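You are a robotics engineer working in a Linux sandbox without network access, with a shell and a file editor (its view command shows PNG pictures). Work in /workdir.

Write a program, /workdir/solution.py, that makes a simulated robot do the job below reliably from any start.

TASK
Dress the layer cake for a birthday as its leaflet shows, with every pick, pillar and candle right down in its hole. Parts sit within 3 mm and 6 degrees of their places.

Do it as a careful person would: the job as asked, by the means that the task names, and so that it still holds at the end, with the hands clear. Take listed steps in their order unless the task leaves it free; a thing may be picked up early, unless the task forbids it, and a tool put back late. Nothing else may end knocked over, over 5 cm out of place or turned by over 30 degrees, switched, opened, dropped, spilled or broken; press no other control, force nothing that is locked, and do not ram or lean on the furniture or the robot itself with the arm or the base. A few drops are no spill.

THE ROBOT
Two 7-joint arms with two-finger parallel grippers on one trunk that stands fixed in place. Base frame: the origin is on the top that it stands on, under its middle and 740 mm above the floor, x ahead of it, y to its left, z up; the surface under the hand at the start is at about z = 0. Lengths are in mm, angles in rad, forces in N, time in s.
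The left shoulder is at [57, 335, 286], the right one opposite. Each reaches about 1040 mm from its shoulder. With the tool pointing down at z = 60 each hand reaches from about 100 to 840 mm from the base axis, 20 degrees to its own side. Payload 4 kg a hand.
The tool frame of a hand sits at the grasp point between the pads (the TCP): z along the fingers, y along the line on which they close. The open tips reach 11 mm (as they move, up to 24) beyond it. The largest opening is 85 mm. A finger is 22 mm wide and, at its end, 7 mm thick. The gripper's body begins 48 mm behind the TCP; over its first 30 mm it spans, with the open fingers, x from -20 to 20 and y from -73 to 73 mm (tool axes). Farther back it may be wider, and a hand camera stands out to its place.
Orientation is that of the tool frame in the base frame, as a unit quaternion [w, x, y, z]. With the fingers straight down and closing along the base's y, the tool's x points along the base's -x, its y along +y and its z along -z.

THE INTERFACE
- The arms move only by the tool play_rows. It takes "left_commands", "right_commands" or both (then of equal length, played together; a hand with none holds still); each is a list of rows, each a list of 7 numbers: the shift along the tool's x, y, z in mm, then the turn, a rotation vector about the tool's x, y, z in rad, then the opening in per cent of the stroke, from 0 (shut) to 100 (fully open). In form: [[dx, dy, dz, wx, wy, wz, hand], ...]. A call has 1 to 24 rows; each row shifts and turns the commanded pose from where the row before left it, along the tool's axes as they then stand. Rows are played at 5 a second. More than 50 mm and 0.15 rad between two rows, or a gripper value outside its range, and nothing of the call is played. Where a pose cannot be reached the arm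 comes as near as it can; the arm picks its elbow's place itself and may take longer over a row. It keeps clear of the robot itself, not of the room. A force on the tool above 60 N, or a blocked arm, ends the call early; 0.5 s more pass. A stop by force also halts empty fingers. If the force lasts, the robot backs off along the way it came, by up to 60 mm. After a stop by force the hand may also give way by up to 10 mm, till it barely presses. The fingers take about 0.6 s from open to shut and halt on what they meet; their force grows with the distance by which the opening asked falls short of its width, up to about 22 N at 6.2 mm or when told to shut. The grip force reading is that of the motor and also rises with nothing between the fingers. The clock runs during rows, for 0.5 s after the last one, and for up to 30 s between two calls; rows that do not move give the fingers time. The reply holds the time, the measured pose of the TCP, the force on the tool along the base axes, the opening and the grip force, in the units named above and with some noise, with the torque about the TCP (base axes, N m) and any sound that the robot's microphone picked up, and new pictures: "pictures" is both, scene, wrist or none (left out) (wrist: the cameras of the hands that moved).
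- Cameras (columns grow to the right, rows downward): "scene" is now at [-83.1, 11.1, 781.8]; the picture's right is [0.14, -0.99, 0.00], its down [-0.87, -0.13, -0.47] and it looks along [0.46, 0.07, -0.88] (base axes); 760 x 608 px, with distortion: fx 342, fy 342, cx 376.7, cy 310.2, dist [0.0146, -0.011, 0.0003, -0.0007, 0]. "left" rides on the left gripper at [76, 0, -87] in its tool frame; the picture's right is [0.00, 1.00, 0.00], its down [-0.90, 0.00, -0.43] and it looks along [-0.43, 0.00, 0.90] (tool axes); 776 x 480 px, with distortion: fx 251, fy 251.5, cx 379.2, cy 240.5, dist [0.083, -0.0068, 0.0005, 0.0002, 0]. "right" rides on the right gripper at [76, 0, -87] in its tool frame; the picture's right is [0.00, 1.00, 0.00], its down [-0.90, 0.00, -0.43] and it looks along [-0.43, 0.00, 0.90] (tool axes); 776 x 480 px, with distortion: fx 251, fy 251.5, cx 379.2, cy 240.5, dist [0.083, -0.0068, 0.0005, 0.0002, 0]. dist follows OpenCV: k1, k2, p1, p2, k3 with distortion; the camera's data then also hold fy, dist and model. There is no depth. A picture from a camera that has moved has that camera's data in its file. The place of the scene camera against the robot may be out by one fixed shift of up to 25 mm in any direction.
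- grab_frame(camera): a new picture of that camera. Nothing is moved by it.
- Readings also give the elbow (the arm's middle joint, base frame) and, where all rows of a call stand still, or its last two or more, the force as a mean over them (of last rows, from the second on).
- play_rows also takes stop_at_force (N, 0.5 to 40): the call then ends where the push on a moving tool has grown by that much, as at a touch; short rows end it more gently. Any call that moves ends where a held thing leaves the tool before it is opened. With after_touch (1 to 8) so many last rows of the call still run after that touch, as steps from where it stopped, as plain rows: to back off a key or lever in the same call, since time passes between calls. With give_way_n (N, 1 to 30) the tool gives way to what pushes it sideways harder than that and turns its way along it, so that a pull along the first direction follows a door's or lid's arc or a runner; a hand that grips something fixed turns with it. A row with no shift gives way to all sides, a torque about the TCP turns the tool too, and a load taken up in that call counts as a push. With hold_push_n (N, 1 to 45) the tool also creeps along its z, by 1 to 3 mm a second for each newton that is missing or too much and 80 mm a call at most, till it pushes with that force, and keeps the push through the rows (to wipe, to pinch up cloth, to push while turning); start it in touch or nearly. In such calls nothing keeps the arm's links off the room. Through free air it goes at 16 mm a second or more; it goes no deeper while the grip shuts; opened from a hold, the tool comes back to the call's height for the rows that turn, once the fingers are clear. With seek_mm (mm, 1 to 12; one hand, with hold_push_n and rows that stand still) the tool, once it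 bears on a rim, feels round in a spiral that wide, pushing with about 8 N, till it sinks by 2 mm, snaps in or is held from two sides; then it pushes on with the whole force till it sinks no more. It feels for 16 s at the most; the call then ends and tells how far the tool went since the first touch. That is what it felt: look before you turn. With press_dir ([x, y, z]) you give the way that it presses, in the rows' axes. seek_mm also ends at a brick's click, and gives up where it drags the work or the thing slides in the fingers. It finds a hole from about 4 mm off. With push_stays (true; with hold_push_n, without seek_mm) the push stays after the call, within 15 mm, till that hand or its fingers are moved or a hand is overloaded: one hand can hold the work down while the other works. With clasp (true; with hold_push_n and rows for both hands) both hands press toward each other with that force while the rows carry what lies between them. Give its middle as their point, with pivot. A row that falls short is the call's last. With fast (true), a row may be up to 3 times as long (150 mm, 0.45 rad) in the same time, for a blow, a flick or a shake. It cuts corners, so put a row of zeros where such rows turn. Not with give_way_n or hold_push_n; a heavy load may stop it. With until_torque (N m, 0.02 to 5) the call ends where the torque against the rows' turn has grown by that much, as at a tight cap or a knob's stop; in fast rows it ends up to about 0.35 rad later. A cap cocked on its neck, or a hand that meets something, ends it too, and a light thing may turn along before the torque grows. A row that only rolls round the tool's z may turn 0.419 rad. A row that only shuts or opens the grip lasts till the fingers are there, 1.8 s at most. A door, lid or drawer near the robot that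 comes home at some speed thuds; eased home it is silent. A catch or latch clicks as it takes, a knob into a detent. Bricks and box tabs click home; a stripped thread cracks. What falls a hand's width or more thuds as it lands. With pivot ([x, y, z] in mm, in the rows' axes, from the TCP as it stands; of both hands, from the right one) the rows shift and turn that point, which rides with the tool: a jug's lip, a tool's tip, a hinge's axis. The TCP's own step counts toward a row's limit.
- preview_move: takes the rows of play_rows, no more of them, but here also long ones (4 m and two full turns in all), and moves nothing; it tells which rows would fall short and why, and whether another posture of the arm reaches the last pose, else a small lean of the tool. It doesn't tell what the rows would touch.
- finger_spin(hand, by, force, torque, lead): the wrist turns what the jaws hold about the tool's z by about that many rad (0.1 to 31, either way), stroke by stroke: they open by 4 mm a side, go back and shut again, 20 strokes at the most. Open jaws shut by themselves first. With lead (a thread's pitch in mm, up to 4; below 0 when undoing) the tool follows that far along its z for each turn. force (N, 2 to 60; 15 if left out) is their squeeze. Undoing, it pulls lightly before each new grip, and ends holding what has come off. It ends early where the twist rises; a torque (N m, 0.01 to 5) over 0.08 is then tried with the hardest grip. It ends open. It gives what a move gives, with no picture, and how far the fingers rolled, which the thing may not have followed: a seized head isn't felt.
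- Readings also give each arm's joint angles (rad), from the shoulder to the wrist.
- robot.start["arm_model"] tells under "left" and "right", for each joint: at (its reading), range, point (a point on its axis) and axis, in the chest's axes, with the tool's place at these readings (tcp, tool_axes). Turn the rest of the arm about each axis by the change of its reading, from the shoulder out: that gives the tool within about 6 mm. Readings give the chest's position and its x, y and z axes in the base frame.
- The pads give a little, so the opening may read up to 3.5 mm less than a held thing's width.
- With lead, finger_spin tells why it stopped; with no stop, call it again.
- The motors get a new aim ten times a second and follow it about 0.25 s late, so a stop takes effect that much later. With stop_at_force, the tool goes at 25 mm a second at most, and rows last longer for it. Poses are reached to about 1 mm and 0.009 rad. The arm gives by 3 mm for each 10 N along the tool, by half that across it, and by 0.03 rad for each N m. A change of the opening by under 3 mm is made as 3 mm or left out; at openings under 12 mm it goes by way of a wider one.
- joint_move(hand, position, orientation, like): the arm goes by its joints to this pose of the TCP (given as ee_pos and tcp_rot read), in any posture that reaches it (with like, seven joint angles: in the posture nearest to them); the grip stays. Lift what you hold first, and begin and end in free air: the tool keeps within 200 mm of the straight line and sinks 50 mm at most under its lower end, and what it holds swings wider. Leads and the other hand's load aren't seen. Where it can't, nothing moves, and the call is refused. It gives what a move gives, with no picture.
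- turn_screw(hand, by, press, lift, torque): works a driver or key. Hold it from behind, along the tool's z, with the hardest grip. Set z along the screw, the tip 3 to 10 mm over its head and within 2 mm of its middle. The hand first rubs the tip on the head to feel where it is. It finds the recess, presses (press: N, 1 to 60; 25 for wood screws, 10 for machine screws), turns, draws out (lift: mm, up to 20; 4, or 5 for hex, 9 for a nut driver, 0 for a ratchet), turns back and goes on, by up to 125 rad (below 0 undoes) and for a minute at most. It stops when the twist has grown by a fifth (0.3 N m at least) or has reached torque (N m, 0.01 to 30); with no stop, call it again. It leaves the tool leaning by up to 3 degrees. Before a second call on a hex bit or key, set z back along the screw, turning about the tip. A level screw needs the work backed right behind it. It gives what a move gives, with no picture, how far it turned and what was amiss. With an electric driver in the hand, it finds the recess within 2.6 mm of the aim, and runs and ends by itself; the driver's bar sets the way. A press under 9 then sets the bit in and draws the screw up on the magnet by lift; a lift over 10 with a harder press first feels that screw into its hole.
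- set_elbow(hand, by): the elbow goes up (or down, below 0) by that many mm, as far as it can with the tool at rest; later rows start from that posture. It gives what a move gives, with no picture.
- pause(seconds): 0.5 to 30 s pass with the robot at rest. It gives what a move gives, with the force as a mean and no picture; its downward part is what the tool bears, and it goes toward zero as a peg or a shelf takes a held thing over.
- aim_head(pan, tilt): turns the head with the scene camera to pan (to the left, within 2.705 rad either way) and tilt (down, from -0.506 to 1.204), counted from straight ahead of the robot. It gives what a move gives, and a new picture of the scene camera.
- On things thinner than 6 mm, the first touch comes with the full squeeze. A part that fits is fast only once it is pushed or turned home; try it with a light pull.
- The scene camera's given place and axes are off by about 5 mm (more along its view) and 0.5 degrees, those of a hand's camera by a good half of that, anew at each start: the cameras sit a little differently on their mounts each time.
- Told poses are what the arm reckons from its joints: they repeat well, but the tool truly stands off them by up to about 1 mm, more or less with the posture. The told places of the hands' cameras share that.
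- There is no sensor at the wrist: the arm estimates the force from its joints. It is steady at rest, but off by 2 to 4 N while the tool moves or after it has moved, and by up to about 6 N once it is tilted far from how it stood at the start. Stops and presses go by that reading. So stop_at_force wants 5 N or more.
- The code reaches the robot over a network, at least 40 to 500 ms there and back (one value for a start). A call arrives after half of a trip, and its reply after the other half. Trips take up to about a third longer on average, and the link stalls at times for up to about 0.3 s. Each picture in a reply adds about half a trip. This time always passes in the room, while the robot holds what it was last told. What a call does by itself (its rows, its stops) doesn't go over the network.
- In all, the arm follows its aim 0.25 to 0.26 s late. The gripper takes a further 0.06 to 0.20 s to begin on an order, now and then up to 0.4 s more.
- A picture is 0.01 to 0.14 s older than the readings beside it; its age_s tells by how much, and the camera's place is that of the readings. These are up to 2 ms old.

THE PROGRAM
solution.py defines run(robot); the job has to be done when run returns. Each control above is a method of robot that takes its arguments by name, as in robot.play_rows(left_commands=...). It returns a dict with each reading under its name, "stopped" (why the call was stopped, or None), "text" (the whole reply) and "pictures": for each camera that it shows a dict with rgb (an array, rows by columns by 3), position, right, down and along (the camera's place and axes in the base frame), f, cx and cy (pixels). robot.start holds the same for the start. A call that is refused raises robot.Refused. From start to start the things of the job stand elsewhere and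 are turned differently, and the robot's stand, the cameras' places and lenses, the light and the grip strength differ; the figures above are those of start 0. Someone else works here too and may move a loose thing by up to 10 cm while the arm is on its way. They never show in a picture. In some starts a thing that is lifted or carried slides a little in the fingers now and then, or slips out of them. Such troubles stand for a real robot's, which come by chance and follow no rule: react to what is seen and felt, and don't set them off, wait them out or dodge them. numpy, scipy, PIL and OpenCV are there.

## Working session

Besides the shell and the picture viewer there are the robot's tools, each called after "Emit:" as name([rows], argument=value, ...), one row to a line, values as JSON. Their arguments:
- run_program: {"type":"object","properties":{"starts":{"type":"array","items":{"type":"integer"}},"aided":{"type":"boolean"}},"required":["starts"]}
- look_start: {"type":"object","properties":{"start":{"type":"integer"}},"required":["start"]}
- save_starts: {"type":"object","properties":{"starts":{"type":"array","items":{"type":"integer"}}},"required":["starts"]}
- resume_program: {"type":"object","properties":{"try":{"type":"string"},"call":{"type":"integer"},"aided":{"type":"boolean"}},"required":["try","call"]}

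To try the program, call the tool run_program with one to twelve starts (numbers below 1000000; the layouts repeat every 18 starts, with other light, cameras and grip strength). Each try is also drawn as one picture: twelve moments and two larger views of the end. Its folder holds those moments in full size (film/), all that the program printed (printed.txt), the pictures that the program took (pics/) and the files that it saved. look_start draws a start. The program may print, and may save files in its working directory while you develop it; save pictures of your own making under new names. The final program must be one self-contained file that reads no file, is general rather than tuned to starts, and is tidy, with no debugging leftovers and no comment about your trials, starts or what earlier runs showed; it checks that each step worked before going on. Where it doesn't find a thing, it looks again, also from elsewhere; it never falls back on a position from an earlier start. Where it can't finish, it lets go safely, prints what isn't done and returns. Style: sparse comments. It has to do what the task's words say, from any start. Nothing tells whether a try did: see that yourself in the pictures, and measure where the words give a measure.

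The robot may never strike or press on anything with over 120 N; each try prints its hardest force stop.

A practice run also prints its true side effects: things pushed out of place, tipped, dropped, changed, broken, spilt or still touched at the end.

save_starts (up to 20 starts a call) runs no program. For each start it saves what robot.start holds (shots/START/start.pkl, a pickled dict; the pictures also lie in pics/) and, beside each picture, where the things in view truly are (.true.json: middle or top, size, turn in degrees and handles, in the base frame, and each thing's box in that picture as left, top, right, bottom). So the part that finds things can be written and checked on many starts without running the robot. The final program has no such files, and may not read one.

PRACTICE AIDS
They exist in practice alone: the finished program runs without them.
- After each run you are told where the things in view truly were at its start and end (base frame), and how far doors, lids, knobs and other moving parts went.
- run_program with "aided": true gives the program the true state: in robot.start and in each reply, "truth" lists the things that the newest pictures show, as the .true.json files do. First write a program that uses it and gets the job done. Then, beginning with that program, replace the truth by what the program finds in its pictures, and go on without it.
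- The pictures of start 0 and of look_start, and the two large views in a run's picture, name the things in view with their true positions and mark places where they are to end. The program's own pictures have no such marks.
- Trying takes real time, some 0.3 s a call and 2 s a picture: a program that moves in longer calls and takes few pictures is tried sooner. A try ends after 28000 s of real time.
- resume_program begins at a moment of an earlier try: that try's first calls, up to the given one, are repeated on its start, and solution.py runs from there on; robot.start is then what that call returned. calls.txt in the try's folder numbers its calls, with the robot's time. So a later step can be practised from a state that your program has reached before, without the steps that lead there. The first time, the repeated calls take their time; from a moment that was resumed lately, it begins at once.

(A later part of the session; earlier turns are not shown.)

```bash
cd /workdir && cat src/h_job.py
```

```text
# ---------------------------------------------------------------- the job

def seats(kind, mouths, yaw=0.0):
    return upright(*(mouths - DEPTH[kind] * Z).T, np.arctan2(mouths[:, 1], mouths[:, 0]) + yaw)


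# The leaflet's steps: the kind of part, what bears it, and its poses on that.
STEPS = [(BEE, CAKE, seats(BEE, BEE_HOLES, np.pi / 2)),
         (PILLAR, CAKE, seats(PILLAR, PILLAR_HOLES)),
         (PLATE, CAKE, seats(PLATE, grid(0, 0, CAKE_TOP + 51), np.pi / 3)),
         (HEXAGON, PLATE, seats(HEXAGON, CELLS + 4.5 * Z)),
         (HIVE, PLATE, seats(HIVE, grid(0, 0, 73))),
         (HOLDER, HEXAGON, seats(HOLDER, grid(0, 0, HEX_TOP))),
         (CANDLE, HOLDER, seats(CANDLE, grid(0, 0, 33)))]
# The openings by which the fingers close on a soft cake.
GENTLY = (52, 48.5, 45)
# Where to try, around the measured place, for a hole that was missed.
PROBES = np.vstack([np.zeros((2, 3)), ring(0, 1.1, 4), ring(0, 1.9, 4, phase=np.pi / 4)])
HOVER = 25


def misplacement(kind, pose, seat):
    """How far a part is off its seat, where 1 is the most that may pass."""
    middle = shift(kind.centre)
    error = untwist(inv(seat @ middle) @ pose @ middle)
    note("  off", error[:3], np.degrees(error[3:]))  #dev
    lean = 0.055 if kind in (PLATE, HEXAGON) else 0.14
    return max(norm(error[:2]) / 2.4, abs(error[2]) / 2.2, norm(error[3:5]) / lean, bool(kind.symmetry) * abs(error[5]) / 0.075)


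class Job(Survey):
    def confirm(self, thing, view):
        """Measures a loose part and its neighbours anew."""
        there = self.refit(thing, [view])
        if thing.merit < SURE - 0.1 and thing.level is not None and thing.kind in STEMS:
            there = self.reconsider(thing, view)
        if not there:
            for stand in self.all(BIG_RACK) + self.all(SMALL_RACK):
                if distance(thing.pose[:3, 3], [stand]) < -3:
                    self.things.remove(stand)
            self.lose(thing)
            raise Trouble(f"the {thing.kind.name} is not where it was")
        known = len(self.things)
        self.review(view, thing)
        if len(self.things) < known:
            self.views.append(view)
            self.find(False, 1)
        for other in self.around(thing):
            if other.kind in COUNTS and not other.placed and distance(thing.centre, [other]) < 50:
                self.refit(other, [view], 2.0)

    def inspect(self, thing):
        """Looks at a part till it has been seen well from two sides."""
        for _ in range(2):
            close = [view for view in thing.views if view.scale(thing.centre) > 0.9]
            ways = np.array([unit(view.eye - thing.centre) for view in close]).reshape(-1, 3)
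            if close and (thing.kind not in STEMS or thing.merit > SURE - 0.1 and (ways @ ways.T).min() < 0.92):
                return
            near = np.vstack([thing.centre, apply(thing.pose, thing.kind.balls[::5, :3])])
            self.confirm(thing, self.look(near, 170, 25, apart=close, but=[thing]))

    def pick(self, thing, seat):
        """Takes a part up; returns the arm that has it."""
        with contextlib.suppress(NoWay):
            self.inspect(thing)
        for arm, goal, width, use in pick_plans(self.arms, thing, seat):
            arm.opening = width + PLAY
            if arm.try_travel(np.array([arm.above(goal, 75), goal])):
                break
        else:
            self.push_free(thing)
            raise Trouble(f"the {thing.kind.name} can't be gripped where it is")
        planned = inv(goal) @ thing.pose
        note("  plan", arm.name, use, "w", width, "gap %.1f" % lane(goal, width, arm.obstacles(thing)), goal[:3, 2], planned[:3, 3], planned[:3, 2])  #dev
        for level in (75, 35):
            arm.move(shift(level * Z) @ goal, 20, stop_at_force=10)
            self.confirm(thing, self.snap(arm)[0])
            goal = follow(goal, planned, thing)
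            if lane(goal, width, arm.obstacles(thing)) < 0.3 or norm(untwist(inv(arm.pose) @ goal)[3:]) > 0.25:
                raise NoWay(f"the {thing.kind.name} lies otherwise than it seemed")
        arm.move(shift(12 * Z) @ goal, 5, stop_at_force=7)
        aim = arm.settle(goal, 12, 0.7)
        arm.follow(line(arm.aim, aim, 2.5), stop_at_force=6)
        for opening in GENTLY if thing.kind is HEXAGON else [0]:
            arm.set_opening(opening)
        note("  closed", arm.width, untwist(inv(goal) @ arm.pose)[:3], arm.force, truth(thing))  #dev
        if not max(width - 5, 2) < arm.width < width + 4 and thing.kind is not HEXAGON:
            arm.set_opening(width + PLAY)
            raise Trouble(f"the fingers missed the {thing.kind.name}")
        arm.hold(thing, use)
        arm.follow(line(aim, shift(45 * Z) @ aim, 8))
        arm.rise()
        self.check_hold(arm)
        return arm

    def push_free(self, thing):
        """Pushes a part out of a corner of the table with shut fingers."""
        for arm, way in push_plans(self.arms, thing, self.table) if thing.centre[2] < 40 else ():
            arm.opening = 0
            if arm.try_travel(np.array([arm.above(way[0]), *way])):
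                break
        else:
            raise NoWay(f"the {thing.kind.name} can't be got at")
        note("  push", arm.name, way[2][:3, 2], way[3][:3, 3] - way[2][:3, 3])  #dev
        arm.move(way[0], 20, stop_at_force=10)
        self.confirm(thing, self.snap(arm)[0])
        if room(arm.hand(way[2]), [thing]) < 1:
            raise NoWay(f"the {thing.kind.name} lies otherwise than it seemed")
        try:
            arm.follow(polyline([arm.pose, way[1], shift(15 * Z) @ way[2]], 8), stop_at_force=8)
            aim = arm.settle(way[2], 15, 0.8)
            arm.follow(line(arm.aim, aim, 2.5), stop_at_force=6)
            self.forget(thing, thing.centre + way[3][:3, 3] - way[2][:3, 3])
            arm.follow(line(aim, aim @ inv(way[2]) @ way[3], 4), stop_at_force=6)
        finally:
            lifted = shift((way[1][2, 3] - arm.pose[2, 3]) * Z) @ arm.pose
            arm.follow(polyline([arm.pose, lifted, lifted @ shift(-70 * Z)], 15))

    def check_hold(self, arm):
        thing = arm.held
        gone = arm.width < 2
        if thing.kind is HEXAGON:
            gone = self.fit_grip(arm, self.snap(arm), loose(1.5, 0.05))[1] < 0.45
        if gone:
            arm.held = None
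            self.forget(thing, thing.centre)
            raise Trouble(f"the {thing.kind.name} has left the fingers")

    def measure_grip(self, arm, views, doubt):
        grip, match = self.fit_grip(arm, views, np.array(doubt))
        if match < 0.3 + 0.12 * (arm.held.kind is HEXAGON):
            raise Trouble(f"the {arm.held.kind.name} can't be made out in the hand")
        arm.grip, arm.held.pose = grip, arm.pose @ grip

    def hand_over(self, giver):
        thing, taker = giver.held, giver.other
        width = TOP_GRIP[thing.kind][1]

        def grips():
            free = receiving_grips(thing.kind, giver.grip, giver.width)
            if not len(free):
                raise NoWay(f"the other hand can't get at the {thing.kind.name}")
            return free

        def ways(give, take):
            return np.array([give, give @ shift(-70 * Z)]), np.array([take @ shift(-60 * Z), take])

        taker.opening = width + 2 * PLAY
        for give, take in meetings(giver, taker, grips(), self.cake):
            out, into = ways(give, take)
            if taker.posture_for(into) is not None and giver.try_travel(out):
                break
        else:
            raise NoWay("the hands find no place to meet")
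        taker.travel(into, True)
        for standoff in (30, 0):
            self.check_hold(giver)
            self.measure_grip(giver, self.snap(taker, giver), (3, 1, 3, 0.15, 0.15, 0.15))
            options = thing.pose @ grips()
            take = options[norm(untwist(inv(take) @ options)[:, 3:]).argmin()]
            taker.move(take @ shift(-standoff * Z), 6, stop_at_force=8)
        taker.settle(take, 0, 0.7)
        taker.set_opening(0)
        note("  taken", taker.width, taker.force, giver.force, truth(thing))  #dev
        if taker.width < width - 6:
            taker.set_opening(width + 2 * PLAY)
            raise Trouble(f"the {taker.name} hand missed the {thing.kind.name}")
        giver.held = None
        giver.set_opening(giver.width + 14)
        taker.hold(thing, "place")
        giver.move(giver.pose @ shift(-70 * Z), 15)
        self.check_hold(taker)
        return taker

    def both_views(self, arm, base):
        """Pictures from both hands, made to agree on the thing that is to bear a part."""
        own, side = self.snap(arm, arm.other)
        if not self.refit(base, [own], 1.0):
            raise Trouble(f"the {base.kind.name} is not where it was")
        seen = fit(base.kind, base.pose, [side], self.around(base), loose(1.5, 0.001), spans=(3, 2, 1.2, 0.8))[0]
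        side.told = shift(base.pose[:3, 3] - seen[:3, 3]) @ side.told
        note("  side off", base.pose[:3, 3] - seen[:3, 3])  #dev
        return [own, side]

    def sight(self, arm, base, seat):
        """Measures the held part and its seat; returns the hand's pose with the part on that."""
        self.measure_grip(arm, self.both_views(arm, base), (2, 0.5, 2, 0.03, 0.08, 0.06))
        return nearest(arm.held, base.pose @ seat) @ inv(arm.grip)

    def line_up(self, arm, base, seat, goal):
        thing = arm.held
        for _ in range(3):
            arm.move(shift((DEPTH[thing.kind] + HOVER) * Z) @ goal, 8)
            last, goal = goal, self.sight(arm, base, seat)
            if lane(goal, TOP_GRIP[thing.kind][1], arm.obstacles()) < 0:
                raise Trouble(f"the {thing.kind.name} has slid in the fingers")
            step = untwist(inv(last) @ goal)
            if norm(step[:3]) < 2 and norm(step[3:]) < 0.04:
                break
        return goal

    def insert(self, arm, base, seat):
        thing = arm.held
        kind, depth = thing.kind, DEPTH[thing.kind]
        goals = placings(arm, arm.grip, thing, base.pose @ seat)
        if not any(arm.try_travel(np.array([arm.above(goal, depth + 60), goal])) for goal in goals):
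            raise NoWay(f"the {kind.name} can't be brought to its place")
        self.check_hold(arm)
        own = self.snap(arm)[0]
        if not self.refit(base, [own]):
            raise Trouble(f"the {base.kind.name} is not where it was")
        goal = nearest(thing, base.pose @ seat) @ inv(arm.grip)
        arm.move(shift((depth + HOVER) * Z) @ goal, 5, stop_at_force=8)
        mouth = (base.pose @ seat)[:3, 3] + depth * Z
        self.aim_camera(mouth + np.array([14, 5, 22, 32, 42])[:, None] * Z, 160, 56, apart=[own], but=[thing])
        for attempt, probe in enumerate(PROBES):
            goal = self.line_up(arm, base, seat, goal)
            arm.move(shift(probe + (depth + 5) * Z) @ goal, 5)
            aim = arm.settle(shift(probe) @ goal, depth + 5, 0.35)
            note("  tip", truth(thing))  #dev
            if self.press_home(arm, aim, depth):
                goal = self.sight(arm, base, seat)
                if misplacement(kind, thing.pose, goal @ arm.grip) < 1 + 0.1 * attempt:
                    return self.release(arm)
            arm.follow(line(arm.aim, shift((depth + 12) * Z) @ aim, 6))
        raise Trouble(f"the {kind.name} does not go into its place")

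    def press_home(self, arm, goal, depth):
        """Lowers a part in small steps at the rim of its hole and at the end; tells whether it got down."""
        level = arm.feel(goal, np.arange(depth + 4.2, max(depth - 4, 3), -0.8))
        if level is None and depth > 7:
            if arm.play(line(arm.aim, shift(3 * Z) @ goal, 1.5), stop_at_force=6):
                note("   stopped", arm.pose[2, 3] - goal[2, 3], arm.force)  #dev
                return arm.pose[2, 3] - goal[2, 3] < 3
        if level is None:
            level = arm.feel(goal, np.arange(2.4, -1 if arm.held.kind is HEXAGON else -3, -0.8))
        return level is None or level < 2

    def release(self, arm):
        thing, arm.held = arm.held, None
        thing.views, thing.level = [], None
        arm.set_opening(max(arm.width, TOP_GRIP[thing.kind][1]) + PLAY)
        arm.follow(line(arm.aim, shift(45 * Z) @ arm.aim, 9))

    def check_seat(self, thing, arm, base, seat):
        kind, views = thing.kind, self.both_views(arm, base)
        goal, things = nearest(thing, base.pose @ seat), self.around(thing)
        thing.pose, match, _ = fit(kind, goal, views, things, loose(2, 0.08), exact=2)
        note("  seated %.2f n %d" % (match, _), truth(thing))  #dev
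        if match < 0.3 or misplacement(kind, thing.pose, goal) > 0.9 + 0.1 * thing.failures:
            raise Trouble(f"the {kind.name} does not sit in its place")
        thing.pose, thing.placed = goal, True
        base.riders.append(thing)

    def put_down(self, arm):
        """Lays the held part on a free place of the table."""
        thing = arm.held
        spots = self.table.points[::23]
        costs = norm(spots - self.cake.pose[:3, 3]) / 150 + crampedness(spots, thing, arm.obstacles())
        lying = shift(-thing.centre) @ thing.pose
        if arm.pose[2, 2] > -0.45:
            lying = turn("y", np.pi) @ arm.grip
        parts = shift(spots[np.argsort(costs)[:30]])[:, None] @ turn("z", rad(np.arange(0, 360, 30))) @ lying
        poses = parts.reshape(-1, 4, 4) @ inv(arm.grip)
        poses = shift((0.5 - height(arm.hand(poses[0]))) * Z) @ poses
        poses = poses[room(arm.hand(poses), arm.obstacles()) > 15]
        for goal in poses[np.argsort(arm.awkwardness(poses))[:30]]:
            if arm.try_travel(np.array([arm.above(goal), goal])):
                arm.move(shift(15 * Z) @ goal, 5, stop_at_force=8)
                arm.play(line(arm.aim, goal, 1.5), stop_at_force=5)
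                self.forget(thing, thing.centre)
                self.release(arm)
                return arm.rise()
        raise NoWay(f"there is no free place for the {thing.kind.name}")

    def recover(self):
        """Brings both hands into free air and out of the scene camera's sight of the cake."""
        for arm in self.arms:
            if arm.other.held and ball_gap(arm.hand(arm.pose), arm.other.hand(arm.other.pose)) < 25:
                arm.move(arm.pose @ shift(-70 * Z), 15)
        for arm in self.arms:
            arm.rise()
            if arm.held:
                self.check_hold(arm)
        if self.cake:
            self.clear_sight()

    def choose(self, kind):
        """The part to take next: one that has got onto the cake, or else the one with the most room."""
        if kind in self.missing():
            self.search([kind, RACK_SEATS.get(kind, [kind])[0]], 16, True)
        parts = [thing for thing in self.all(kind) if not thing.placed]
        if not parts:
            self.refuted.clear()
            raise Trouble(f"no {kind.name} is to be seen")
        thing = max(parts, key=lambda part: (distance(part.centre, self.around(part)) - 100 * part.failures
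                                             + 600 * (part.centre[2] > CAKE_TOP - 10)))
        note("==", kind.name, truth(thing))  #dev
        thing.failures += 1
        return thing

    def mount(self, kind, base, seat):
        self.views = [self.overview()]
        self.track_cake(self.views[0])
        arm = next((arm for arm in self.arms if arm.held), None) or self.pick(self.choose(kind), base.pose @ seat)
        thing = arm.held
        arm.tries += 1
        if arm.use == "move" or arm.tries > 2:
            self.put_down(arm)
            raise Trouble(f"the {kind.name} has to be gripped anew")
        if arm.use == "hand over":
            arm = self.hand_over(arm)
        self.insert(arm, base, seat)
        self.check_seat(thing, arm, base, seat)

    def insist(self, action, tries):
        """Tries a step till it works, and leaves the hands in free air."""
        for _ in range(tries):
            try:
                for arm in self.arms:
                    arm.rise()
                return action()
            except (Trouble, ValueError, IndexError) as trouble:
                last = trouble
                note("!! ", trouble if isinstance(trouble, Trouble) else traceback.format_exc())  #dev
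            for _ in range(3):
                with contextlib.suppress(Trouble):
                    self.recover()
                    break
        raise Trouble(last)

    def finish(self):
        """Leaves both hands empty and clear of the cake."""
        for arm in self.arms:
            if arm.held:
                self.put_down(arm)
        self.recover()


def follow(goal, planned, thing):
    """The grip that keeps its place on a part whose pose has been measured anew."""
    part = thing.pose if thing.kind.symmetry else frame(thing.pose[:3, 3], thing.pose[:3, 2], (goal @ planned)[:3, 0])
    moved = part @ inv(planned)
    return shift(Z * max(goal[2, 3] - moved[2, 3], 0) * (goal[2, 3] < 32)) @ moved


def nearest(thing, seat):
    """The seat, turned by the part's symmetry to where the part stands now."""
    angle = yaw_of(inv(seat) @ thing.pose)
    return seat @ turn("z", angle - (wrap(angle, 2 * np.pi / thing.kind.symmetry) if thing.kind.symmetry else 0))


def run(robot):
    job = Job(robot)
    watch(job)  #dev
    done = 0
    try:
        job.insist(job.get_bearings, 4)
        job.insist(lambda: job.search(COUNTS, 14, False), 3)
        surveyed(job)  #dev
        for kind, bearer, poses in STEPS:
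            for base in job.all(bearer):
                for seat in poses:
                    job.insist(lambda: job.mount(kind, base, seat), 12)
            done += 1
    except Trouble as trouble:
        print(f"Not done: {', '.join(step[0].name for step in STEPS[done:])} ({trouble}).")
    with contextlib.suppress(Trouble):
        job.insist(job.finish, 3)
```

```bash
cd /workdir && cat src/f_plan.py; cat src/b_kin.py | sed -n 1,135p | grep -v '^\s*$' | head -130
```

```text
# ---------------------------------------------------------------- choosing grips

# How far above its lower end the finger tips hold a part from the top, and its width there.
TOP_GRIP = {BEE: (33, 16), HOLDER: (21.5, 15), PILLAR: (70, 22), CANDLE: (31, 8),
            HIVE: (5, 32), HEXAGON: (14, 50), PLATE: (40, 12)}
# The stretches of the axis by which a lying part can be taken, and its width there.
STEMS = {BEE: [(4, 26, 4)], HOLDER: [(4, 18, 4), (21, 30, 15)], PILLAR: [(7, 35, 12), (42, 79, 16)],
         CANDLE: [(1, 48, 8)], HIVE: [(2, 22, 32)]}
# How far each part goes into what bears it.
DEPTH = {BEE: 26, PILLAR: 35, PLATE: 9.5, HEXAGON: 4.5, HIVE: 15, HOLDER: 18, CANDLE: 12}
# How much wider than a part the fingers open.
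PLAY = 9
CAMERA_IN_HAND = frame(np.array([76.4, 0, -86.7]), (-0.4305, 0, 0.9025), Y)


def top_grips(kind, tilts=(0,)):
    """Poses of the tool in the part's frame, and how poor each hold is."""
    level, width = TOP_GRIP[kind]
    count = kind.symmetry if kind in (BEE, HEXAGON) else 24
    roll, tilt = combos(np.arange(count) * 2 * np.pi / count, rad(tilts))
    inset = 4 + 8 * np.abs(np.sin(tilt))
    return (turn("z", roll) @ shift(Z * (level + inset + 3 * np.abs(tilt))[:, None]) @ turn("y", np.pi + tilt)
            @ shift(Z * (inset - finger_reach(width))[:, None])), 5 * np.abs(tilt)


def side_grips(thing, low, high, width):
    """Poses of the tool across a stretch of a part's stem, and how poor each hold is."""
    roll, pitch, level, depth = combos(rad(np.arange(-180, 180, 7.5)), rad(np.arange(-60, 91, 15)),
                                       np.linspace(low - 6, high, 15), [2.5, 3.5, 4.5, 5.5, 6.5, 8, 10, 13])
    poses = (frame(thing.pose[:3, 3], thing.pose[:3, 2], Z + 1e-3 * X) @ turn("z", roll) @ shift(level[:, None] * Z)
             @ turn("y", pitch - np.pi / 2) @ shift((depth - finger_reach(width))[:, None] * Z))
    along = np.arange(low + 0.5, high) - level[:, None]
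    across, behind = along * np.cos(pitch)[:, None], depth[:, None] - along * np.sin(pitch)[:, None]
    contact = ((np.abs(across) < 10) & (behind > 2) & (behind < 35)).sum(1)
    keep = (contact >= 6) & (poses[:, 2, 2] < -0.45)
    poses, contact, depth = poses[keep], contact[keep], depth[keep]
    lowest = height(place_balls(poses, hand_balls(width + PLAY)[:PAD_BALLS]))
    cost = 8 / contact + 2 / depth + 2 * (1 + poses[:, 2, 2]) + np.abs(poses[:, 2, 1]) + np.maximum(2 - lowest, 0) / 2
    keep = np.flatnonzero(lowest > 0.6)
    keep = keep[::len(keep) // 2500 + 1]
    poses, cost = poses[keep], cost[keep]
    wider = [Thing(Kind("", [solid]), thing.pose) for solid in thing.kind.solids if solid.half[0] > width / 2 + 1]
    free = np.minimum(*(room(place_balls(poses, hand_balls(width + extra)), wider, 5.0) for extra in (0, PLAY)))
    poses, cost = poses[free > 1.2], (cost + 1.5 / free.clip(1))[free > 1.2]
    return np.concatenate([poses, poses @ turn("z", np.pi)]), np.tile(cost, 2)


def receiving_grips(kind, grip, width):
    """The top grips that one hand can take while the other holds the part with a grip of some width."""
    grips, giver = top_grips(kind)[0], place_balls(inv(grip), hand_balls(round(width)))
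    for back, extra in ((0, 0), (0, 2 * PLAY), (15, 2 * PLAY)):
        grips = grips[ball_gap(place_balls(grips @ shift(-back * Z), hand_balls(TOP_GRIP[kind][1] + extra)), giver) > 1.5]
    return grips


def lane(poses, width, things):
    """The clearance of the hand on its way down to each of the poses, and in closing there."""
    opened = place_balls(poses, hand_balls(width + PLAY))
    gaps = [room(place_balls(poses, hand_balls(width)[:PAD_BALLS]), things, 15.0), height(opened) + 1]
    return np.min(gaps + [room(opened + [0, 0, up, 0], things, 15.0) for up in (0, 25, 70)], 0)


def rank(arms, thing, poses, costs, width):
    """The arms and grips that have room at a part, about the best first."""
    down = poses[:, 2, 2] < -0.45
    poses, costs = poses[down], costs[down]
    unseen = ramp(apply(inv(poses), thing.centre[None])[:, 0, 0], 0, -10)
    costs = costs + 0.6 * unseen + 0.3 * arms[0].random.random(len(poses))
    costs = costs + 0.5 * np.array([arm.awkwardness(poses) for arm in arms])
    order = np.argsort(costs.min(0))[:(costs.min(0) < 25).sum()]
    waiting = []
    for first in range(0, len(order), 150):
        batch = order[first:first + 150]
        for i, gap in zip(batch, lane(poses[batch], width, arms[0].obstacles(thing))):
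            waiting += [(cost + 6 / gap, i, arm.name) for cost, arm in zip(costs[:, i], arms) if gap > 1 and cost < 25]
        waiting.sort()
        bound = costs[:, batch[-1]].min() + 0.8 if first + 150 < len(order) else np.inf
        while waiting and waiting[0][0] < bound:
            _, i, name = waiting.pop(0)
            yield next(arm for arm in arms if arm.name == name), poses[i]


def pick_plans(arms, thing, seat):
    """Arms, grips and widths for a part, and whether it can then be placed, handed over or only moved."""
    def from_top(tilts):
        poses, costs = top_grips(kind, tilts)
        for arm, pose in rank(arms, thing, thing.pose @ poses, costs, TOP_GRIP[kind][1]):
            fits = len(placings(arm, inv(pose) @ thing.pose, thing, seat))
            yield arm, pose, TOP_GRIP[kind][1], "place" if fits else "move"

    def from_side(low, high, width):
        for arm, pose in itertools.islice(rank(arms, thing, *side_grips(thing, low, high, width), width), 200):
            fits = len(receiving_grips(kind, inv(pose) @ thing.pose, width))
            yield arm, pose, width, "hand over" if fits else "move"

    kind, makeshifts = thing.kind, []
    for plan in itertools.chain(from_top([0, -15, 15, -30, 30]), *[from_side(*stem) for stem in STEMS.get(kind, ())],
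                                from_top([-45, 45, -60, 60])):
        if plan[-1] == "move":
            makeshifts.append(plan)
        else:
            yield plan
    yield from makeshifts


def crampedness(spots, thing, things):
    """How poor some places on the table are for taking a part from."""
    gaps = distance(spots + 10 * Z, things, far=200.0) - thing.kind.radius
    stands = norm(np.abs(spots[:, :2]) - shoulder(1)[:2])
    return ramp(norm(spots), 420, 720) * 3 + 6 * (ramp(spots[:, 0], 240, -200) + ramp(stands, 260, 60) + ramp(gaps, 60, -20))


def pushes(thing, things, table):
    """The shifts, best first, that take a part over the table to where it has more room."""
    bearing, far = combos(rad(np.arange(0, 360, 15)), (30, 55, 80, 110))
    shifts = heading(bearing) * far[:, None]
    gaps = room(place_balls(shift(np.linspace(0, 1, 10)[:, None, None] * shifts) @ thing.pose, thing.kind.balls), things)
    ends = thing.centre * [1, 1, 0] + shifts
    off_table = np.array([norm(table.points[::3] - end).min() for end in (ends + 30 * heading(bearing))])
    costs = crampedness(ends, thing, things) + far / 60 + (gaps[0].clip(max=1) - gaps.min(0)).clip(0) / 1.5
    return [shifts[i] for i in np.argsort(costs + np.random.default_rng(thing.failures).random(len(costs))) if off_table[i] < 15]


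def push_plans(arms, thing, table):
    """Arms and ways on which shut fingers come down behind a part, push it and leave."""
    things, hand = arms[0].obstacles(thing), hand_balls(0)
    bearing, lean, roll = combos(rad(np.arange(0, 360, 20)), rad([5, 20, 35, 48, 60]), rad(np.arange(0, 360, 30)))
    tools = turn("z", bearing) @ turn("y", np.pi + lean) @ turn("z", roll)
    pads = place_balls(tools, hand[:PAD_BALLS])
    low = pads[..., 2:3] < height(pads)[:, None, None] + 7
    foot = (pads[..., :3] * low).sum(1) / low.sum(1)
    spot = apply(thing.pose, SPOTTING[thing.kind][2] * Z[None])[0]
    tools = shift((spot - foot) * [1, 1, 0] + (2.5 - height(pads))[:, None] * Z) @ tools
    tools = tools[height(place_balls(tools, hand[PAD_BALLS:])) > 4]
    costs = np.array([arm.awkwardness(tools) for arm in arms])
    tools, costs = tools[costs.min(0) < 25], costs[:, costs.min(0) < 25]
    for push in pushes(thing, things, table)[:40]:
        backs = np.arange(10, 80, 4.0)
        clear = room(place_balls(shift(-backs[:, None, None] * unit(push)) @ tools, hand[::2]), [thing], 6.0) > 4
        back = backs[clear.argmax(0)]
        start = shift(-back[:, None] * unit(push)) @ tools
        ways = shift(np.array([35 * Z, 0 * Z, push + 4 * unit(push), push + 35 * Z]))[:, None] @ start
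        ways = np.concatenate([ways[:1] @ shift(-70 * Z), ways, ways[-1:] @ shift(-70 * Z)])
        gaps = room(place_balls(ways[:3], hand), [thing], 15.0).min(0) - 1
        for pose in [*ways, *(ways[1:] + ways[:-1]) / 2]:
            gaps[gaps > 1.5] = np.minimum(gaps[gaps > 1.5], room(place_balls(pose[gaps > 1.5], hand), things, 15.0))
        raking = (-tools[:, :3, 2] @ unit(push)).clip(0)
        totals = 0.5 * costs + back / 20 + 4 * raking ** 2 + 6 / gaps.clip(0.1) + 50 * ((gaps <= 1.5) | ~clear.any(0))
        for a, i in zip(*np.unravel_index(np.argsort(totals, None)[:min(8, (totals < 25).sum())], totals.shape)):
            yield arms[a], ways[:, i]


def placings(arm, grip, thing, seat):
    """The poses, best first, in which an arm that has this grip can hold a part on its seat."""
    count = thing.kind.symmetry or 24
    poses = seat @ turn("z", np.arange(count) * 2 * np.pi / count) @ inv(grip)
    things = arm.obstacles(thing)
    gaps = lane(poses, TOP_GRIP[thing.kind][1], things)
    mouth = seat[:3, 3] + DEPTH[thing.kind] * Z
    eyes = (poses @ CAMERA_IN_HAND)[:, None, :3, 3]
    hidden = distance(mouth + unit(eyes - mouth) * np.arange(15, 100, 8.0)[:, None], things).min(1) < 6
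    costs = arm.awkwardness(poses) + 8 / gaps.clip(0.1) + 2 * hidden
    return poses[np.argsort(costs)[:(costs < 30).sum()]]


def meetings(giver, taker, grips, cake):
    """Poses of both hands at which the taker can get the part from the giver, best first."""
    count = 8000
    parts = twist(np.c_[giver.random.uniform((200, -220, 170), (480, 220, 330), (count, 3)),
                        Rotation.random(count, giver.random).as_rotvec()])
    gives, takes = parts @ inv(giver.grip), parts @ grips[giver.random.integers(len(grips), size=count)]
    keep = ((gives[:, 2, 2] < 0.1) & (takes[:, 2, 2] < 0.1) & ((takes[:, 1, 2] - gives[:, 1, 2]) * giver.side > 0.8)
            & (distance(parts[:, :3, 3], giver.obstacles(), far=80.0) > 70))
    parts, gives, takes = parts[keep], gives[keep], takes[keep]
    cost = (giver.awkwardness(gives) + taker.awkwardness(takes) + parts[:, 2, 3] / 200
            + ramp(norm(parts[:, :2, 3] - cake.pose[:2, 3]), 160, 110))
    return [(gives[i], takes[i]) for i in np.argsort(cost)[:60]]


# ---------------------------------------------------------------- the arms' kinematics and bulk
UPPER_ARM, FOREARM, WRIST = 420.8, 314.4, 309.5
JOINT_LOW = np.array([-3.054, -2.199, -3.054, 0.035, -3.054, -2.042, -3.054])
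JOINT_HIGH = np.array([3.054, 2.199, 3.054, 2.531, 3.054, 2.042, 3.054])
SWIVELS = np.linspace(-0.6, 1.6, 12)
STROKE = 85.0
def shoulder(side):
    return np.array([60, 330 * side, 285.7])
def links(q, side):
    """The frame of each joint, then that of the tool."""
    frames = [shift(shoulder(side)) @ turn("z", -side * q[..., 0])]
    for offset, axis, angle in (((0, 11.75 * side, 0), "y", q[..., 1]),
                                ((0, 0, 0), "z", side * q[..., 2]),
                                ((0, -12.75 * side, UPPER_ARM), "y", q[..., 3]),
                                ((0, 0, FOREARM), "z", side * q[..., 4]),
                                ((0, 0, 0), "y", q[..., 5]),
                                ((0, 0, WRIST), "z", side * q[..., 6] + np.pi)):
        step = turn(axis, angle)
        step[..., :3, 3] = offset
        frames.append(frames[-1] @ step)
    return frames
def pull(q, side, goal):
    """The least change of the joints that takes the tool to a nearby goal, as in the arm's rows."""
    for _ in range(2):
        frames = np.stack(links(q, side), -3)
        tool = frames[..., -1, :, :]
        axes = frames[..., :3, 2] * (side * np.array([-1, 0, 1, 0, 1, 0, 1]))[:, None]
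        axes[..., 1::2, :] = frames[..., 1::2, :3, 1]
        arms = (tool[..., None, :3, 3] - frames[..., :3, 3]) / 1000
        jacobian = np.concatenate([np.cross(axes, arms), axes], -1)
        spin = np.cross(tool[..., :3, :3], goal[..., :3, :3], axis=-2).sum(-1) / 2
        error = np.concatenate([(goal[..., :3, 3] - tool[..., :3, 3]) / 1000, spin], -1)
        square = np.swapaxes(jacobian, -1, -2) @ jacobian + 1e-6 * np.eye(6)
        q = q + (jacobian @ np.linalg.solve(square, error[..., None]))[..., 0]
    return q
def track(q, side, poses):
    return np.array(list(itertools.accumulate(poses, lambda at, goal: pull(at, side, goal), initial=q))[1:])
def postures(pose, side):
    """Rough joint angles for a pose of the tool, one set for each swivel of the elbow."""
    pose = pose[..., None, :, :]
    reach = pose[..., :3, 3] - WRIST * pose[..., :3, 2] - shoulder(side)
    far, out = norm(reach), unit(reach)
    bend = np.arccos(np.clip((far ** 2 - UPPER_ARM ** 2 - FOREARM ** 2) / (2 * UPPER_ARM * FOREARM), -1, 1))
    rise = np.arctan2(FOREARM * np.sin(bend), UPPER_ARM + FOREARM * np.cos(bend))[..., None]
    up = unit(Z - out * out[..., 2:])
    up = up * np.cos(SWIVELS)[:, None] + side * np.cross(up, out) * np.sin(SWIVELS)[:, None]
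    elbow = out * np.cos(rise) + up * np.sin(rise)
    pan, lean = np.arctan2(elbow[..., 1], elbow[..., 0]), np.arccos(np.clip(elbow[..., 2], -1, 1))
    upper = turn("z", pan) @ turn("y", lean)
    hinge = (np.cross(up, out)[..., None, :] @ upper[..., :3, :3])[..., 0, :]
    roll = np.arctan2(-hinge[..., 0], hinge[..., 1])
    rest = np.swapaxes(upper @ turn("z", roll) @ turn("y", bend), -1, -2) @ pose @ turn("z", np.pi)
    return stack(-side * pan, lean, side * roll, bend, side * np.arctan2(rest[..., 1, 2], rest[..., 0, 2]),
                 np.arccos(np.clip(rest[..., 2, 2], -1, 1)), side * np.arctan2(rest[..., 2, 1], -rest[..., 2, 0]))
def slack(q):
    return np.minimum(q - JOINT_LOW, JOINT_HIGH - q).min(-1)
def strain(q, side):
    """How awkward a posture is: joints near their ends, the elbow far from up and outward."""
    frames = links(q, side)
    out = unit(frames[4][..., :3, 3] - shoulder(side))
    elbow, up = frames[3][..., :3, 3] - shoulder(side), unit(Z - out * out[..., 2:])
    swivel = np.arctan2(side * np.sum(elbow * np.cross(up, out), -1), np.sum(elbow * up, -1))
    ends = np.maximum(0.5 - np.minimum(q - JOINT_LOW, JOINT_HIGH - q), 0)
    return (swivel - 0.5) ** 2 + 16 * (ends ** 2).sum(-1) + 50 * (slack(q) < 0.2)
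def finger_reach(width):
    return np.sqrt(57.5 ** 2 - (width / 2 - 5.7) ** 2) - 33
def balls_along(start, end, radius, count):
    return np.c_[np.linspace(start, end, count), np.full(count, radius)]
@functools.lru_cache(maxsize=None)
def hand_balls(width):
    """Rows of x, y, z, radius in the tool's frame; the two pads come first."""
    gap, tip = width / 2, finger_reach(width)
    pad = [balls_along((-8, gap + 3.7, tip - back), (8, gap + 3.7, tip - back), 3.7, 4) for back in (3.5, 9, 15, 22, 30)]
    pad += [balls_along((-10, gap + out, tip - 1), (10, gap + out, tip - 1), 1, 5) for out in (1, 6.5)]
    finger = []
    for x in (-1, 1):
        knuckle = np.array([7 * x, gap + 25.5, tip - 51])
        finger += [balls_along((6.5 * x, gap + 7, tip - 11), (6 * x, gap + 8, tip - 35), 5.5, 5),
                   balls_along((7 * x, gap + 9, tip - 40), knuckle, 7, 4),
                   balls_along(knuckle, (7 * x, 56 + width / 14, -64 - width / 3.5), 7, 6),
                   balls_along((13 * x, gap + 7.5, tip - 44.5), (13 * x, 13.2, -77.5), 7.5, 6)]
    body = [balls_along((0, -28, z), (0, 28, z), 18, 5) for z in (-64, -86)]
    body += [balls_along((0, 0, -118), (0, 0, -135), 41, 2), balls_along((0, 0, -165), (0, 0, -WRIST), 50, 5),
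             balls_along((-42, 0, -94), (-42, 0, -110), 22, 2), balls_along((45, 0, -104), (84, 0, -97), 22, 4),
             balls_along((58, -28, -161), (58, 28, -161), 27, 4)]
    return np.concatenate([np.vstack(part) * [1, y, 1, 1] for part in (pad, finger) for y in (-1, 1)] + body)
PAD_BALLS = 60
def place_balls(pose, balls):
    centres = apply(pose, balls[:, :3])
    return np.concatenate([centres, np.broadcast_to(balls[:, 3:], centres.shape[:-1] + (1,))], -1)
def limb_balls(q, side):
    """Balls for the forearm, then for the upper arm."""
    frames = links(q, side)
    return np.concatenate([place_balls(frames[3], balls_along((0, 0, FOREARM), (0, 0, 0), 56, 7)),
                           place_balls(frames[2], balls_along((0, 0, UPPER_ARM), (0, 0, 0), 64, 8))], -2)
def ball_gap(balls, others):
    """The least distance of each set of balls from one other set."""
    gaps = np.full(balls.shape[:-1], 200.0)
    low, high = (others[:, :3] - others[:, 3:]).min(0), (others[:, :3] + others[:, 3:]).max(0)
    near = norm(balls[..., :3] - np.clip(balls[..., :3], low, high)) - balls[..., 3] < 60
    own = balls[near]
    square = (own[:, :3] ** 2).sum(1)[:, None] + (others[:, :3] ** 2).sum(1) - 2 * own[:, :3] @ others[:, :3].T
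    gaps[near] = (np.sqrt(np.maximum(square, 0)) - others[:, 3]).min(1) - own[:, 3]
    return gaps.min(-1)
```

```bash
cd /workdir && cat xlog.py sub.py build.py hv.py ds.py; cat t/e3.py; ls t runs
```

```text
import pickle,time,traceback,os
np.set_printoptions(precision=1,suppress=True,linewidth=200)
DEV=dict(job=None,truth=[],t=0,log=None,n=0,calls=0,quiet=False)
def note(*a):
    s=' '.join(str(x) for x in a)
    if DEV['log']: DEV['log'].write('%4d %3d %3d %s\n'%(DEV['t'],DEV['calls'],DEV['n'],s)); DEV['log'].flush()
    elif not DEV['quiet']: print(s)
def kname(kind): return next(k for k,v in globals().items() if v is kind)
def record(S,views,reply):
    if not DEV['log']: return
    for w in views:
        d={k:v for k,v in vars(w).items() if k not in('rgb','colours','camera','raw')}
        d.update(camera=w.camera.name,jpg=cv2.imencode('.jpg',w.raw[...,::-1],[cv2.IMWRITE_JPEG_QUALITY,97,cv2.IMWRITE_JPEG_SAMPLING_FACTOR,cv2.IMWRITE_JPEG_SAMPLING_FACTOR_444])[1])
        st=dict(view=d,cams={k:dict(vars(c)) for k,c in S.cameras.items()},things=[(kname(t.kind),t.pose.copy(),t.placed) for t in S.things],
                arms=[dict(pose=a.pose,q=a.q,width=a.width,grip=a.grip,held=S.things.index(a.held) if a.held in S.things else None) for a in S.arms],truth=reply.get('truth'),t=DEV['t'])
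        with open('views.pkl','ab') as f: pickle.dump(st,f)
        DEV['n']+=1
def change(a,b,kind):
    return 'd %s %s'%(apply(b,kind.centre[None])[0]-apply(a,kind.centre[None])[0],np.degrees(a[:3,:3]@untwist(inv(a)@b)[3:]))
def truth(th):
    c=th.centre; s='at %s yaw %.0f tilt %.0f'%(c,np.degrees(yaw_of(th.pose)),np.degrees(np.arccos(th.pose[2,2].clip(-1,1))))
    tr=[t for t in DEV['truth'] or [] if t['name'].split()[-1]==th.kind.name.split()[-1] and t['name']!='layer cake']
    if tr:
        t=min(tr,key=lambda t:norm(c-t['centre']))
        if norm(c-t['centre'])<40: s+=' TRUE %s yaw %s tilt %s'%(np.array(t['centre'])-c,t['yaw'],t['tilt'])
    return s
class Spy:
    def __init__(s,r): s.r=r; s.Refused=r.Refused; s.start=r.start
    def __getattr__(s,k):
        def f(**a):
            try: o=getattr(s.r,k)(**a)
            except s.Refused as e: note('REFUSED',k,e); raise
            DEV['calls']+=1; DEV['t']=o.get('time',DEV['t'])
            if o.get('truth'): DEV['truth']=o['truth']
            if o.get('stopped'): note('STOP',k,o['stopped'])
            return o
        return f
def watch(job):
    DEV.update(job=job,log=open('log.txt','w'))
    job.robot=Spy(job.robot)
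    for a in job.arms: a.robot=job.robot
    record(job,job.views,job.robot.start)
def surveyed(job):
    note('SURVEYED missing',[k.name for k in job.missing()],'cpu',round(time.process_time()))
    for c in job.cameras.values(): note(c.name,untwist(c.mount)*[1,1,1,1e3,1e3,1e3])
    if os.path.exists('/workdir/ONLY_SURVEY'): raise Trouble('survey only')
    _insist=job.insist
    def insist(action,tries):
        try: return _insist(action,tries)
        except Trouble as e:
            note('GAVE UP',e)
            if sum(t.placed for t in job.things)>7 or any(t.placed for t in job.all(PILLAR)) or all(t.placed for t in job.all(BEE)) and len(job.all(BEE))==6: raise
            DEV['gaveup']=DEV.get('gaveup',0)+1
            if DEV['gaveup']>2: raise
    if DEV['truth']: job.insist=insist
def sub(f,a,b,count=1):
    f='/workdir/src/'+f; s=open(f).read(); assert a in s,(f,a); open(f,'w').write(s.replace(a,b,count))

def between(f,a,b,new):
    f='/workdir/src/'+f; s=open(f).read(); i=s.index(a); j=s.index(b,i); open(f,'w').write(s[:i]+new+s[j:])
import glob,sys,re
src=''.join(open(f).read() for f in sorted(glob.glob('/workdir/src/[a-y]_*.py')))
dev=src+'\n\n'+open('/workdir/xlog.py').read()
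open('/workdir/lib.py','w').write(dev)
mode=sys.argv[1] if len(sys.argv)>1 else ''
if mode=='dev': open('/workdir/solution.py','w').write(dev+''.join(open(f).read() for f in sys.argv[2:]))
if mode=='final': open('/workdir/solution.py','w').write(''.join(l for l in src.splitlines(True) if not l.rstrip().endswith('#dev')).rstrip('\n')+'\n')
"""held views: python hv.py RUN N i j k ... -> crops around the held thing (or place) in those records"""
import sys
from ds import *
def state(D,i,n,S=None):
    st=D[i]; S=S or Job(fake.Fake(n%18))
    for k,c in st['cams'].items(): vars(S.cameras[k]).update(c)
    S.things[:]=[]
    for k,p,pl in st['things']: S.things.append(Thing(getattr(lib,k),p.copy())); S.things[-1].placed=pl
    if S.all(CAKE): S.cake=S.all(CAKE)[0]; S.leaflet=S.all(LEAFLET)[0]
    for a,d in zip(S.arms,st['arms']):
        a.pose,a.q,a.width,a.grip=d['pose'],d['q'],d['width'],d['grip']; a.held=S.things[d['held']] if d['held'] is not None else None
    return S
def crop(D,i,n,near=None,mm=55,size=300,draw=True):
    S=state(D,i,n); v=mkview(S,D[i])
    th=min(S.things[4:],key=lambda t:norm(t.centre-near)) if near is not None else next(a.held for a in S.arms if a.held)
    c=th.centre if near is None else np.array(near,float); u=v.project(c).round(); half=int(mm*v.scale(c)); k=size/(2*half)
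    im=cv2.resize(cv2.getRectSubPix(v.raw,(2*half,2*half),tuple(map(float,u-.5))),(size,size),interpolation=cv2.INTER_CUBIC)
    if draw:
        p,_,_=outline(th.kind,th.pose,v,S.around(th))
        for a in (v.project(apply(th.pose,p))-u+half+.5)*k-.5: cv2.circle(im,tuple((a*16).round().astype(int).tolist()),10,(255,0,0),-1,cv2.LINE_AA,4)
    cv2.putText(im,'%d %s t%d'%(i,v.camera.name,D[i]['t']),(2,12),0,.45,(0,0,255),1); return im
def data(run,n): return stream(f'/workdir/runs/{run}_start{n}/views.pkl')
if __name__=='__main__':
    run,n=sys.argv[1],int(sys.argv[2]); D=data(run,n); ims=[]; near=None; mm=55
    for a in sys.argv[3:]:
        if a=='held': near=None
        elif a[0]=='w': mm=int(a[1:])
        elif ',' in a: near=np.array(eval(a),float)
        else:
            for i in (range(int(a.split('-')[0]),int(a.split('-')[1])+1) if '-' in a else [int(a)]): ims.append(crop(D,i,n,near,mm))
    sheet(ims,5)
from lib import *
import pickle,json
from geo import show
np.set_printoptions(precision=2,suppress=True,linewidth=200)
class Rb:
    def __init__(s,o): s.start=o
def start_views(n):
    o=pickle.load(open(f'/workdir/shots/{n}/start.pkl','rb')); arms=[Arm(Rb(o),k,[]) for k in('left','right')]
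    return [View(Camera(k),o['pictures'][k],arms) for k in('scene','left','right')]
def truth(n): return json.load(open(f'/workdir/shots/{n}/pics/000_scene.true.json'))['things']
def overlay(v,kind,pose,things=(),k=3,half=None,img=None,label=''):
    c=apply(pose,kind.centre[None])[0]; u=v.project(c).round(); half=half or int(kind.radius*v.scale(c)*1.05+8)
    k=k if img is None else img/(2*half)
    im=cv2.resize(cv2.getRectSubPix(v.raw,(2*half,2*half),tuple(map(float,u-.5))),None,fx=k,fy=k,interpolation=cv2.INTER_CUBIC)
    p,n,col=outline(kind,pose,v,things)
    for a in (v.project(apply(pose,p))-u+half+.5)*k-.5: cv2.circle(im,tuple((a*16).round().astype(int).tolist()),10,(255,0,0),-1,cv2.LINE_AA,4)
    cv2.putText(im,label,(2,11),0,.4,(0,0,255),1); return im
import lib,fake
def load(run,n,name='views.pkl'):
    d=pickle.load(open(f'/workdir/runs/{run}_start{n}/{name}','rb')); S=Survey(fake.Fake(n%18))
    for k,c in d['cams'].items(): vars(S.cameras[k]).update(c)
    S.views=[]
    for w in d['views']:
        v=View.__new__(View); vars(v).update(w); v.camera=S.cameras[w['camera']]; S.views.append(v)
    S.things[:]=[Thing(getattr(lib,k),p) for k,p in d['things']]; S.cake=S.all(CAKE)[0]; S.leaflet=S.all(LEAFLET)[0]
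    return S
def report(S,n):
    out=[]
    for t in truth(n%18)[1:]:
        c=[x for x in S.things if x.kind.name.split()[-1]==t['name'].split()[-1] and x.kind is not CAKE]
        if not c: out.append(t['name']+' MISSING'); continue
        x=min(c,key=lambda x:norm(x.centre-t['centre'])); e=norm(x.centre-t['centre']); tl=np.degrees(np.arccos(x.pose[2,2].clip(-1,1)))
        if e>3.5 or abs(tl-t['tilt'])>8: out.append(f"{t['name']} {t['centre']} off {e:.0f} tilt {tl:.0f}/{t['tilt']}")
    return out
def mosaic(S,views=None,z=8,step=1.5,box=(-200,720,-620,680),marks=True):
    views=views or S.views
    xs=np.arange(box[1],box[0],-step); ys=np.arange(box[3],box[2],-step)
    P=stack(*np.meshgrid(xs,ys,indexing='ij'),z)
    E=Evidence(views,[t for t in S.things if t.kind in (TRUNK,CAKE,LEAFLET)]); best=np.zeros(P.shape[:2]); im=np.zeros(P.shape,np.uint8)
    for v,f in zip(views,E.free):
        e=Evidence([],[]); e.views=[v]; e.free=[f]; s=e.sharpness(P)[0]; m=s>best; best[m]=s[m]; im[m]=(lookup(v.raw,v.project(P[m]))*v.camera.gain).clip(0,255)
    if marks:
        for t in S.things:
            if t.kind in COUNTS:
                px=lambda p:(int((box[3]-p[1])/step),int((box[1]-p[0])/step))
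                cv2.circle(im,px(t.centre),int(t.kind.radius/step),(255,0,0),1); cv2.putText(im,t.kind.name[:3],px(t.centre+[0,-t.kind.radius,0]),0,.4,(0,0,255),1)
    return im
import glob
def stream(path):
    out=[]
    with open(path,'rb') as f:
        while True:
            try: out.append(pickle.load(f))
            except Exception: return out
def mkview(S,st):
    w=dict(st['view']); v=View.__new__(View); jpg=w.pop('jpg'); name=w.pop('camera'); vars(v).update(w); v.camera=S.cameras[name]; v.raw=cv2.imdecode(jpg,1)[...,::-1].copy(); return v
def load2(run,n,upto=None,fixed=False,first=0,cls=None):
    """state at record upto (inclusive), with views first..upto"""
    D=stream(f'/workdir/runs/{run}_start{n}/views.pkl'); D=D[:None if upto is None else upto+1]; st=D[-1]
    S=(cls or Survey)(fake.Fake(n%18))
    for k,c in st['cams'].items(): vars(S.cameras[k]).update(c)
    S.views=[mkview(S,d) for d in D[first:]]
    S.things[:]=[]
    for k,p,pl in st['things']:
        if not fixed or k in('TRUNK','HEAD','CAKE','LEAFLET'): S.things.append(Thing(getattr(lib,k),p)); S.things[-1].placed=pl
    if S.all(CAKE): S.cake=S.all(CAKE)[0]; S.leaflet=S.all(LEAFLET)[0]
    for a,d in zip(S.arms,st['arms']):
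        a.pose,a.q,a.width,a.grip=d['pose'],d['q'],d['width'],d['grip']; a.held=S.things[d['held']] if d['held'] is not None and not fixed else None
    S.D=D
    return S
def sheet(ims,cols,name='a'):
    h=max(i.shape[0] for i in ims); w=max(i.shape[1] for i in ims); ims=[np.pad(i,((0,h-i.shape[0]),(0,w-i.shape[1]),(0,0))) for i in ims]
    while len(ims)%cols: ims.append(0*ims[0])
    cv2.imwrite(f'/workdir/v/{name}.png',np.vstack([np.hstack(ims[i:i+cols]) for i in range(0,len(ims),cols)])[...,::-1])
def at(S,p,k=3,half=45,size=230):
    out=[]; p=np.array(p,float); th=min(S.things[4:],key=lambda t:norm(t.centre-p))
    sh=[v.shows(p+ring(0,6,6),[t for t in S.around() if t.kind not in STEMS]).mean()*v.scale(p) for v in S.views]
    for i in np.argsort(sh)[::-1][:k]:
        v=S.views[i]; out.append(overlay(v,th.kind,th.pose,S.around(th),half=int(half*v.scale(p)),img=size,label='%d %.2f %s'%(i,v.scale(p),th.kind.name))[:size,:size])
    return out
import sys,re; sys.path.insert(0,'/workdir')
from hv import *
kindname=sys.argv[1]
for n in range(6):
    D=data('019',n); L=open(f'runs/019_start{n}/log.txt').read().splitlines(); kind=None; out=[]; first=True; how=''
    for i,l in enumerate(L):
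        w=l.split()
        if len(w)<4: continue
        if w[3]=='==': first=True; how=''
        if w[3]=='plan': how=w[5][0]+w[w.index('w')+1]
        if w[3]=='taken': how+=' tk%s'%w[4]
        if w[3]=='closed': how+=' c%s'%w[4]
        if w[3]=='grip': kind=w[4]; m=w[w.index('match')+1]
        if w[3]=='tip' and kind==kindname:
            v=int(w[2]); felt=''
            for k in L[i+1:i+4]:
                u=k.split()
                if u[3] in('felt','stopped'): felt=u[3][0]+'%.1f'%float(u[4]); break
            d=D[v] if v<len(D) else None; res=''
            if d and d['truth']:
                a=next((a for a in d['arms'] if a['held'] is not None),None)
                if a:
                    c=(a['pose']@a['grip'])@np.r_[getattr(lib,d['things'][a['held']][0]).centre,1]
                    tr=[t for t in d['truth'] if t['name'].split()[-1].startswith(kindname[:3]) or t['name'].startswith(kindname)]
                    t=min(tr,key=lambda t:norm(c[:3]-t['centre'])) if tr else None
                    if t: res='z%d t%d w%.1f'%(t['centre'][2],t['tilt'],a['width'])
            if first or len(sys.argv)>2: print(n,'v%d'%v,'1st' if first else '   ',how if first else '','m',m,l[l.index('TRUE')+5:].replace('yaw','y') if 'TRUE' in l else '','|',felt,res)
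            first=False
runs:
002_start1
003_start0
004_start0
005_start0
006_start0
007_start0
008_start0
009_start0
009_start18
009_start36
010_start1
010_start12
011_start54
011_start56
011_start57
011_start58
011_start59
011_start60
011_start61
011_start62
011_start63
012_start72
012_start73
012_start74
012_start75
012_start76
012_start77
013_start87
013_start90
014_start0
014_start10
014_start3
015_start0
015_start1
015_start10
015_start3
016_start12
017_start0
018_start0
019_start0
019_start1
019_start2
019_start3
019_start4
019_start5

t:
bl.py
d1.py
d10.py
d11.py
d2.py
d3.py
d4.py
d5.py
d6.py
d7.py
d8.py
d9.py
e1.py
e2.py
e3.py
e4.py
e5.py
e6.py
e7.py
e8.py
e9.py
f1.py
f2.py
f3.py
f4.py
f5.py
f6.py
f7.py
f8.py
h1.py
k1.py
k2.py
k3.py
k4.py
k5.py
log.pkl
lying.pkl
mkset.py
o1.txt
o2.txt
```

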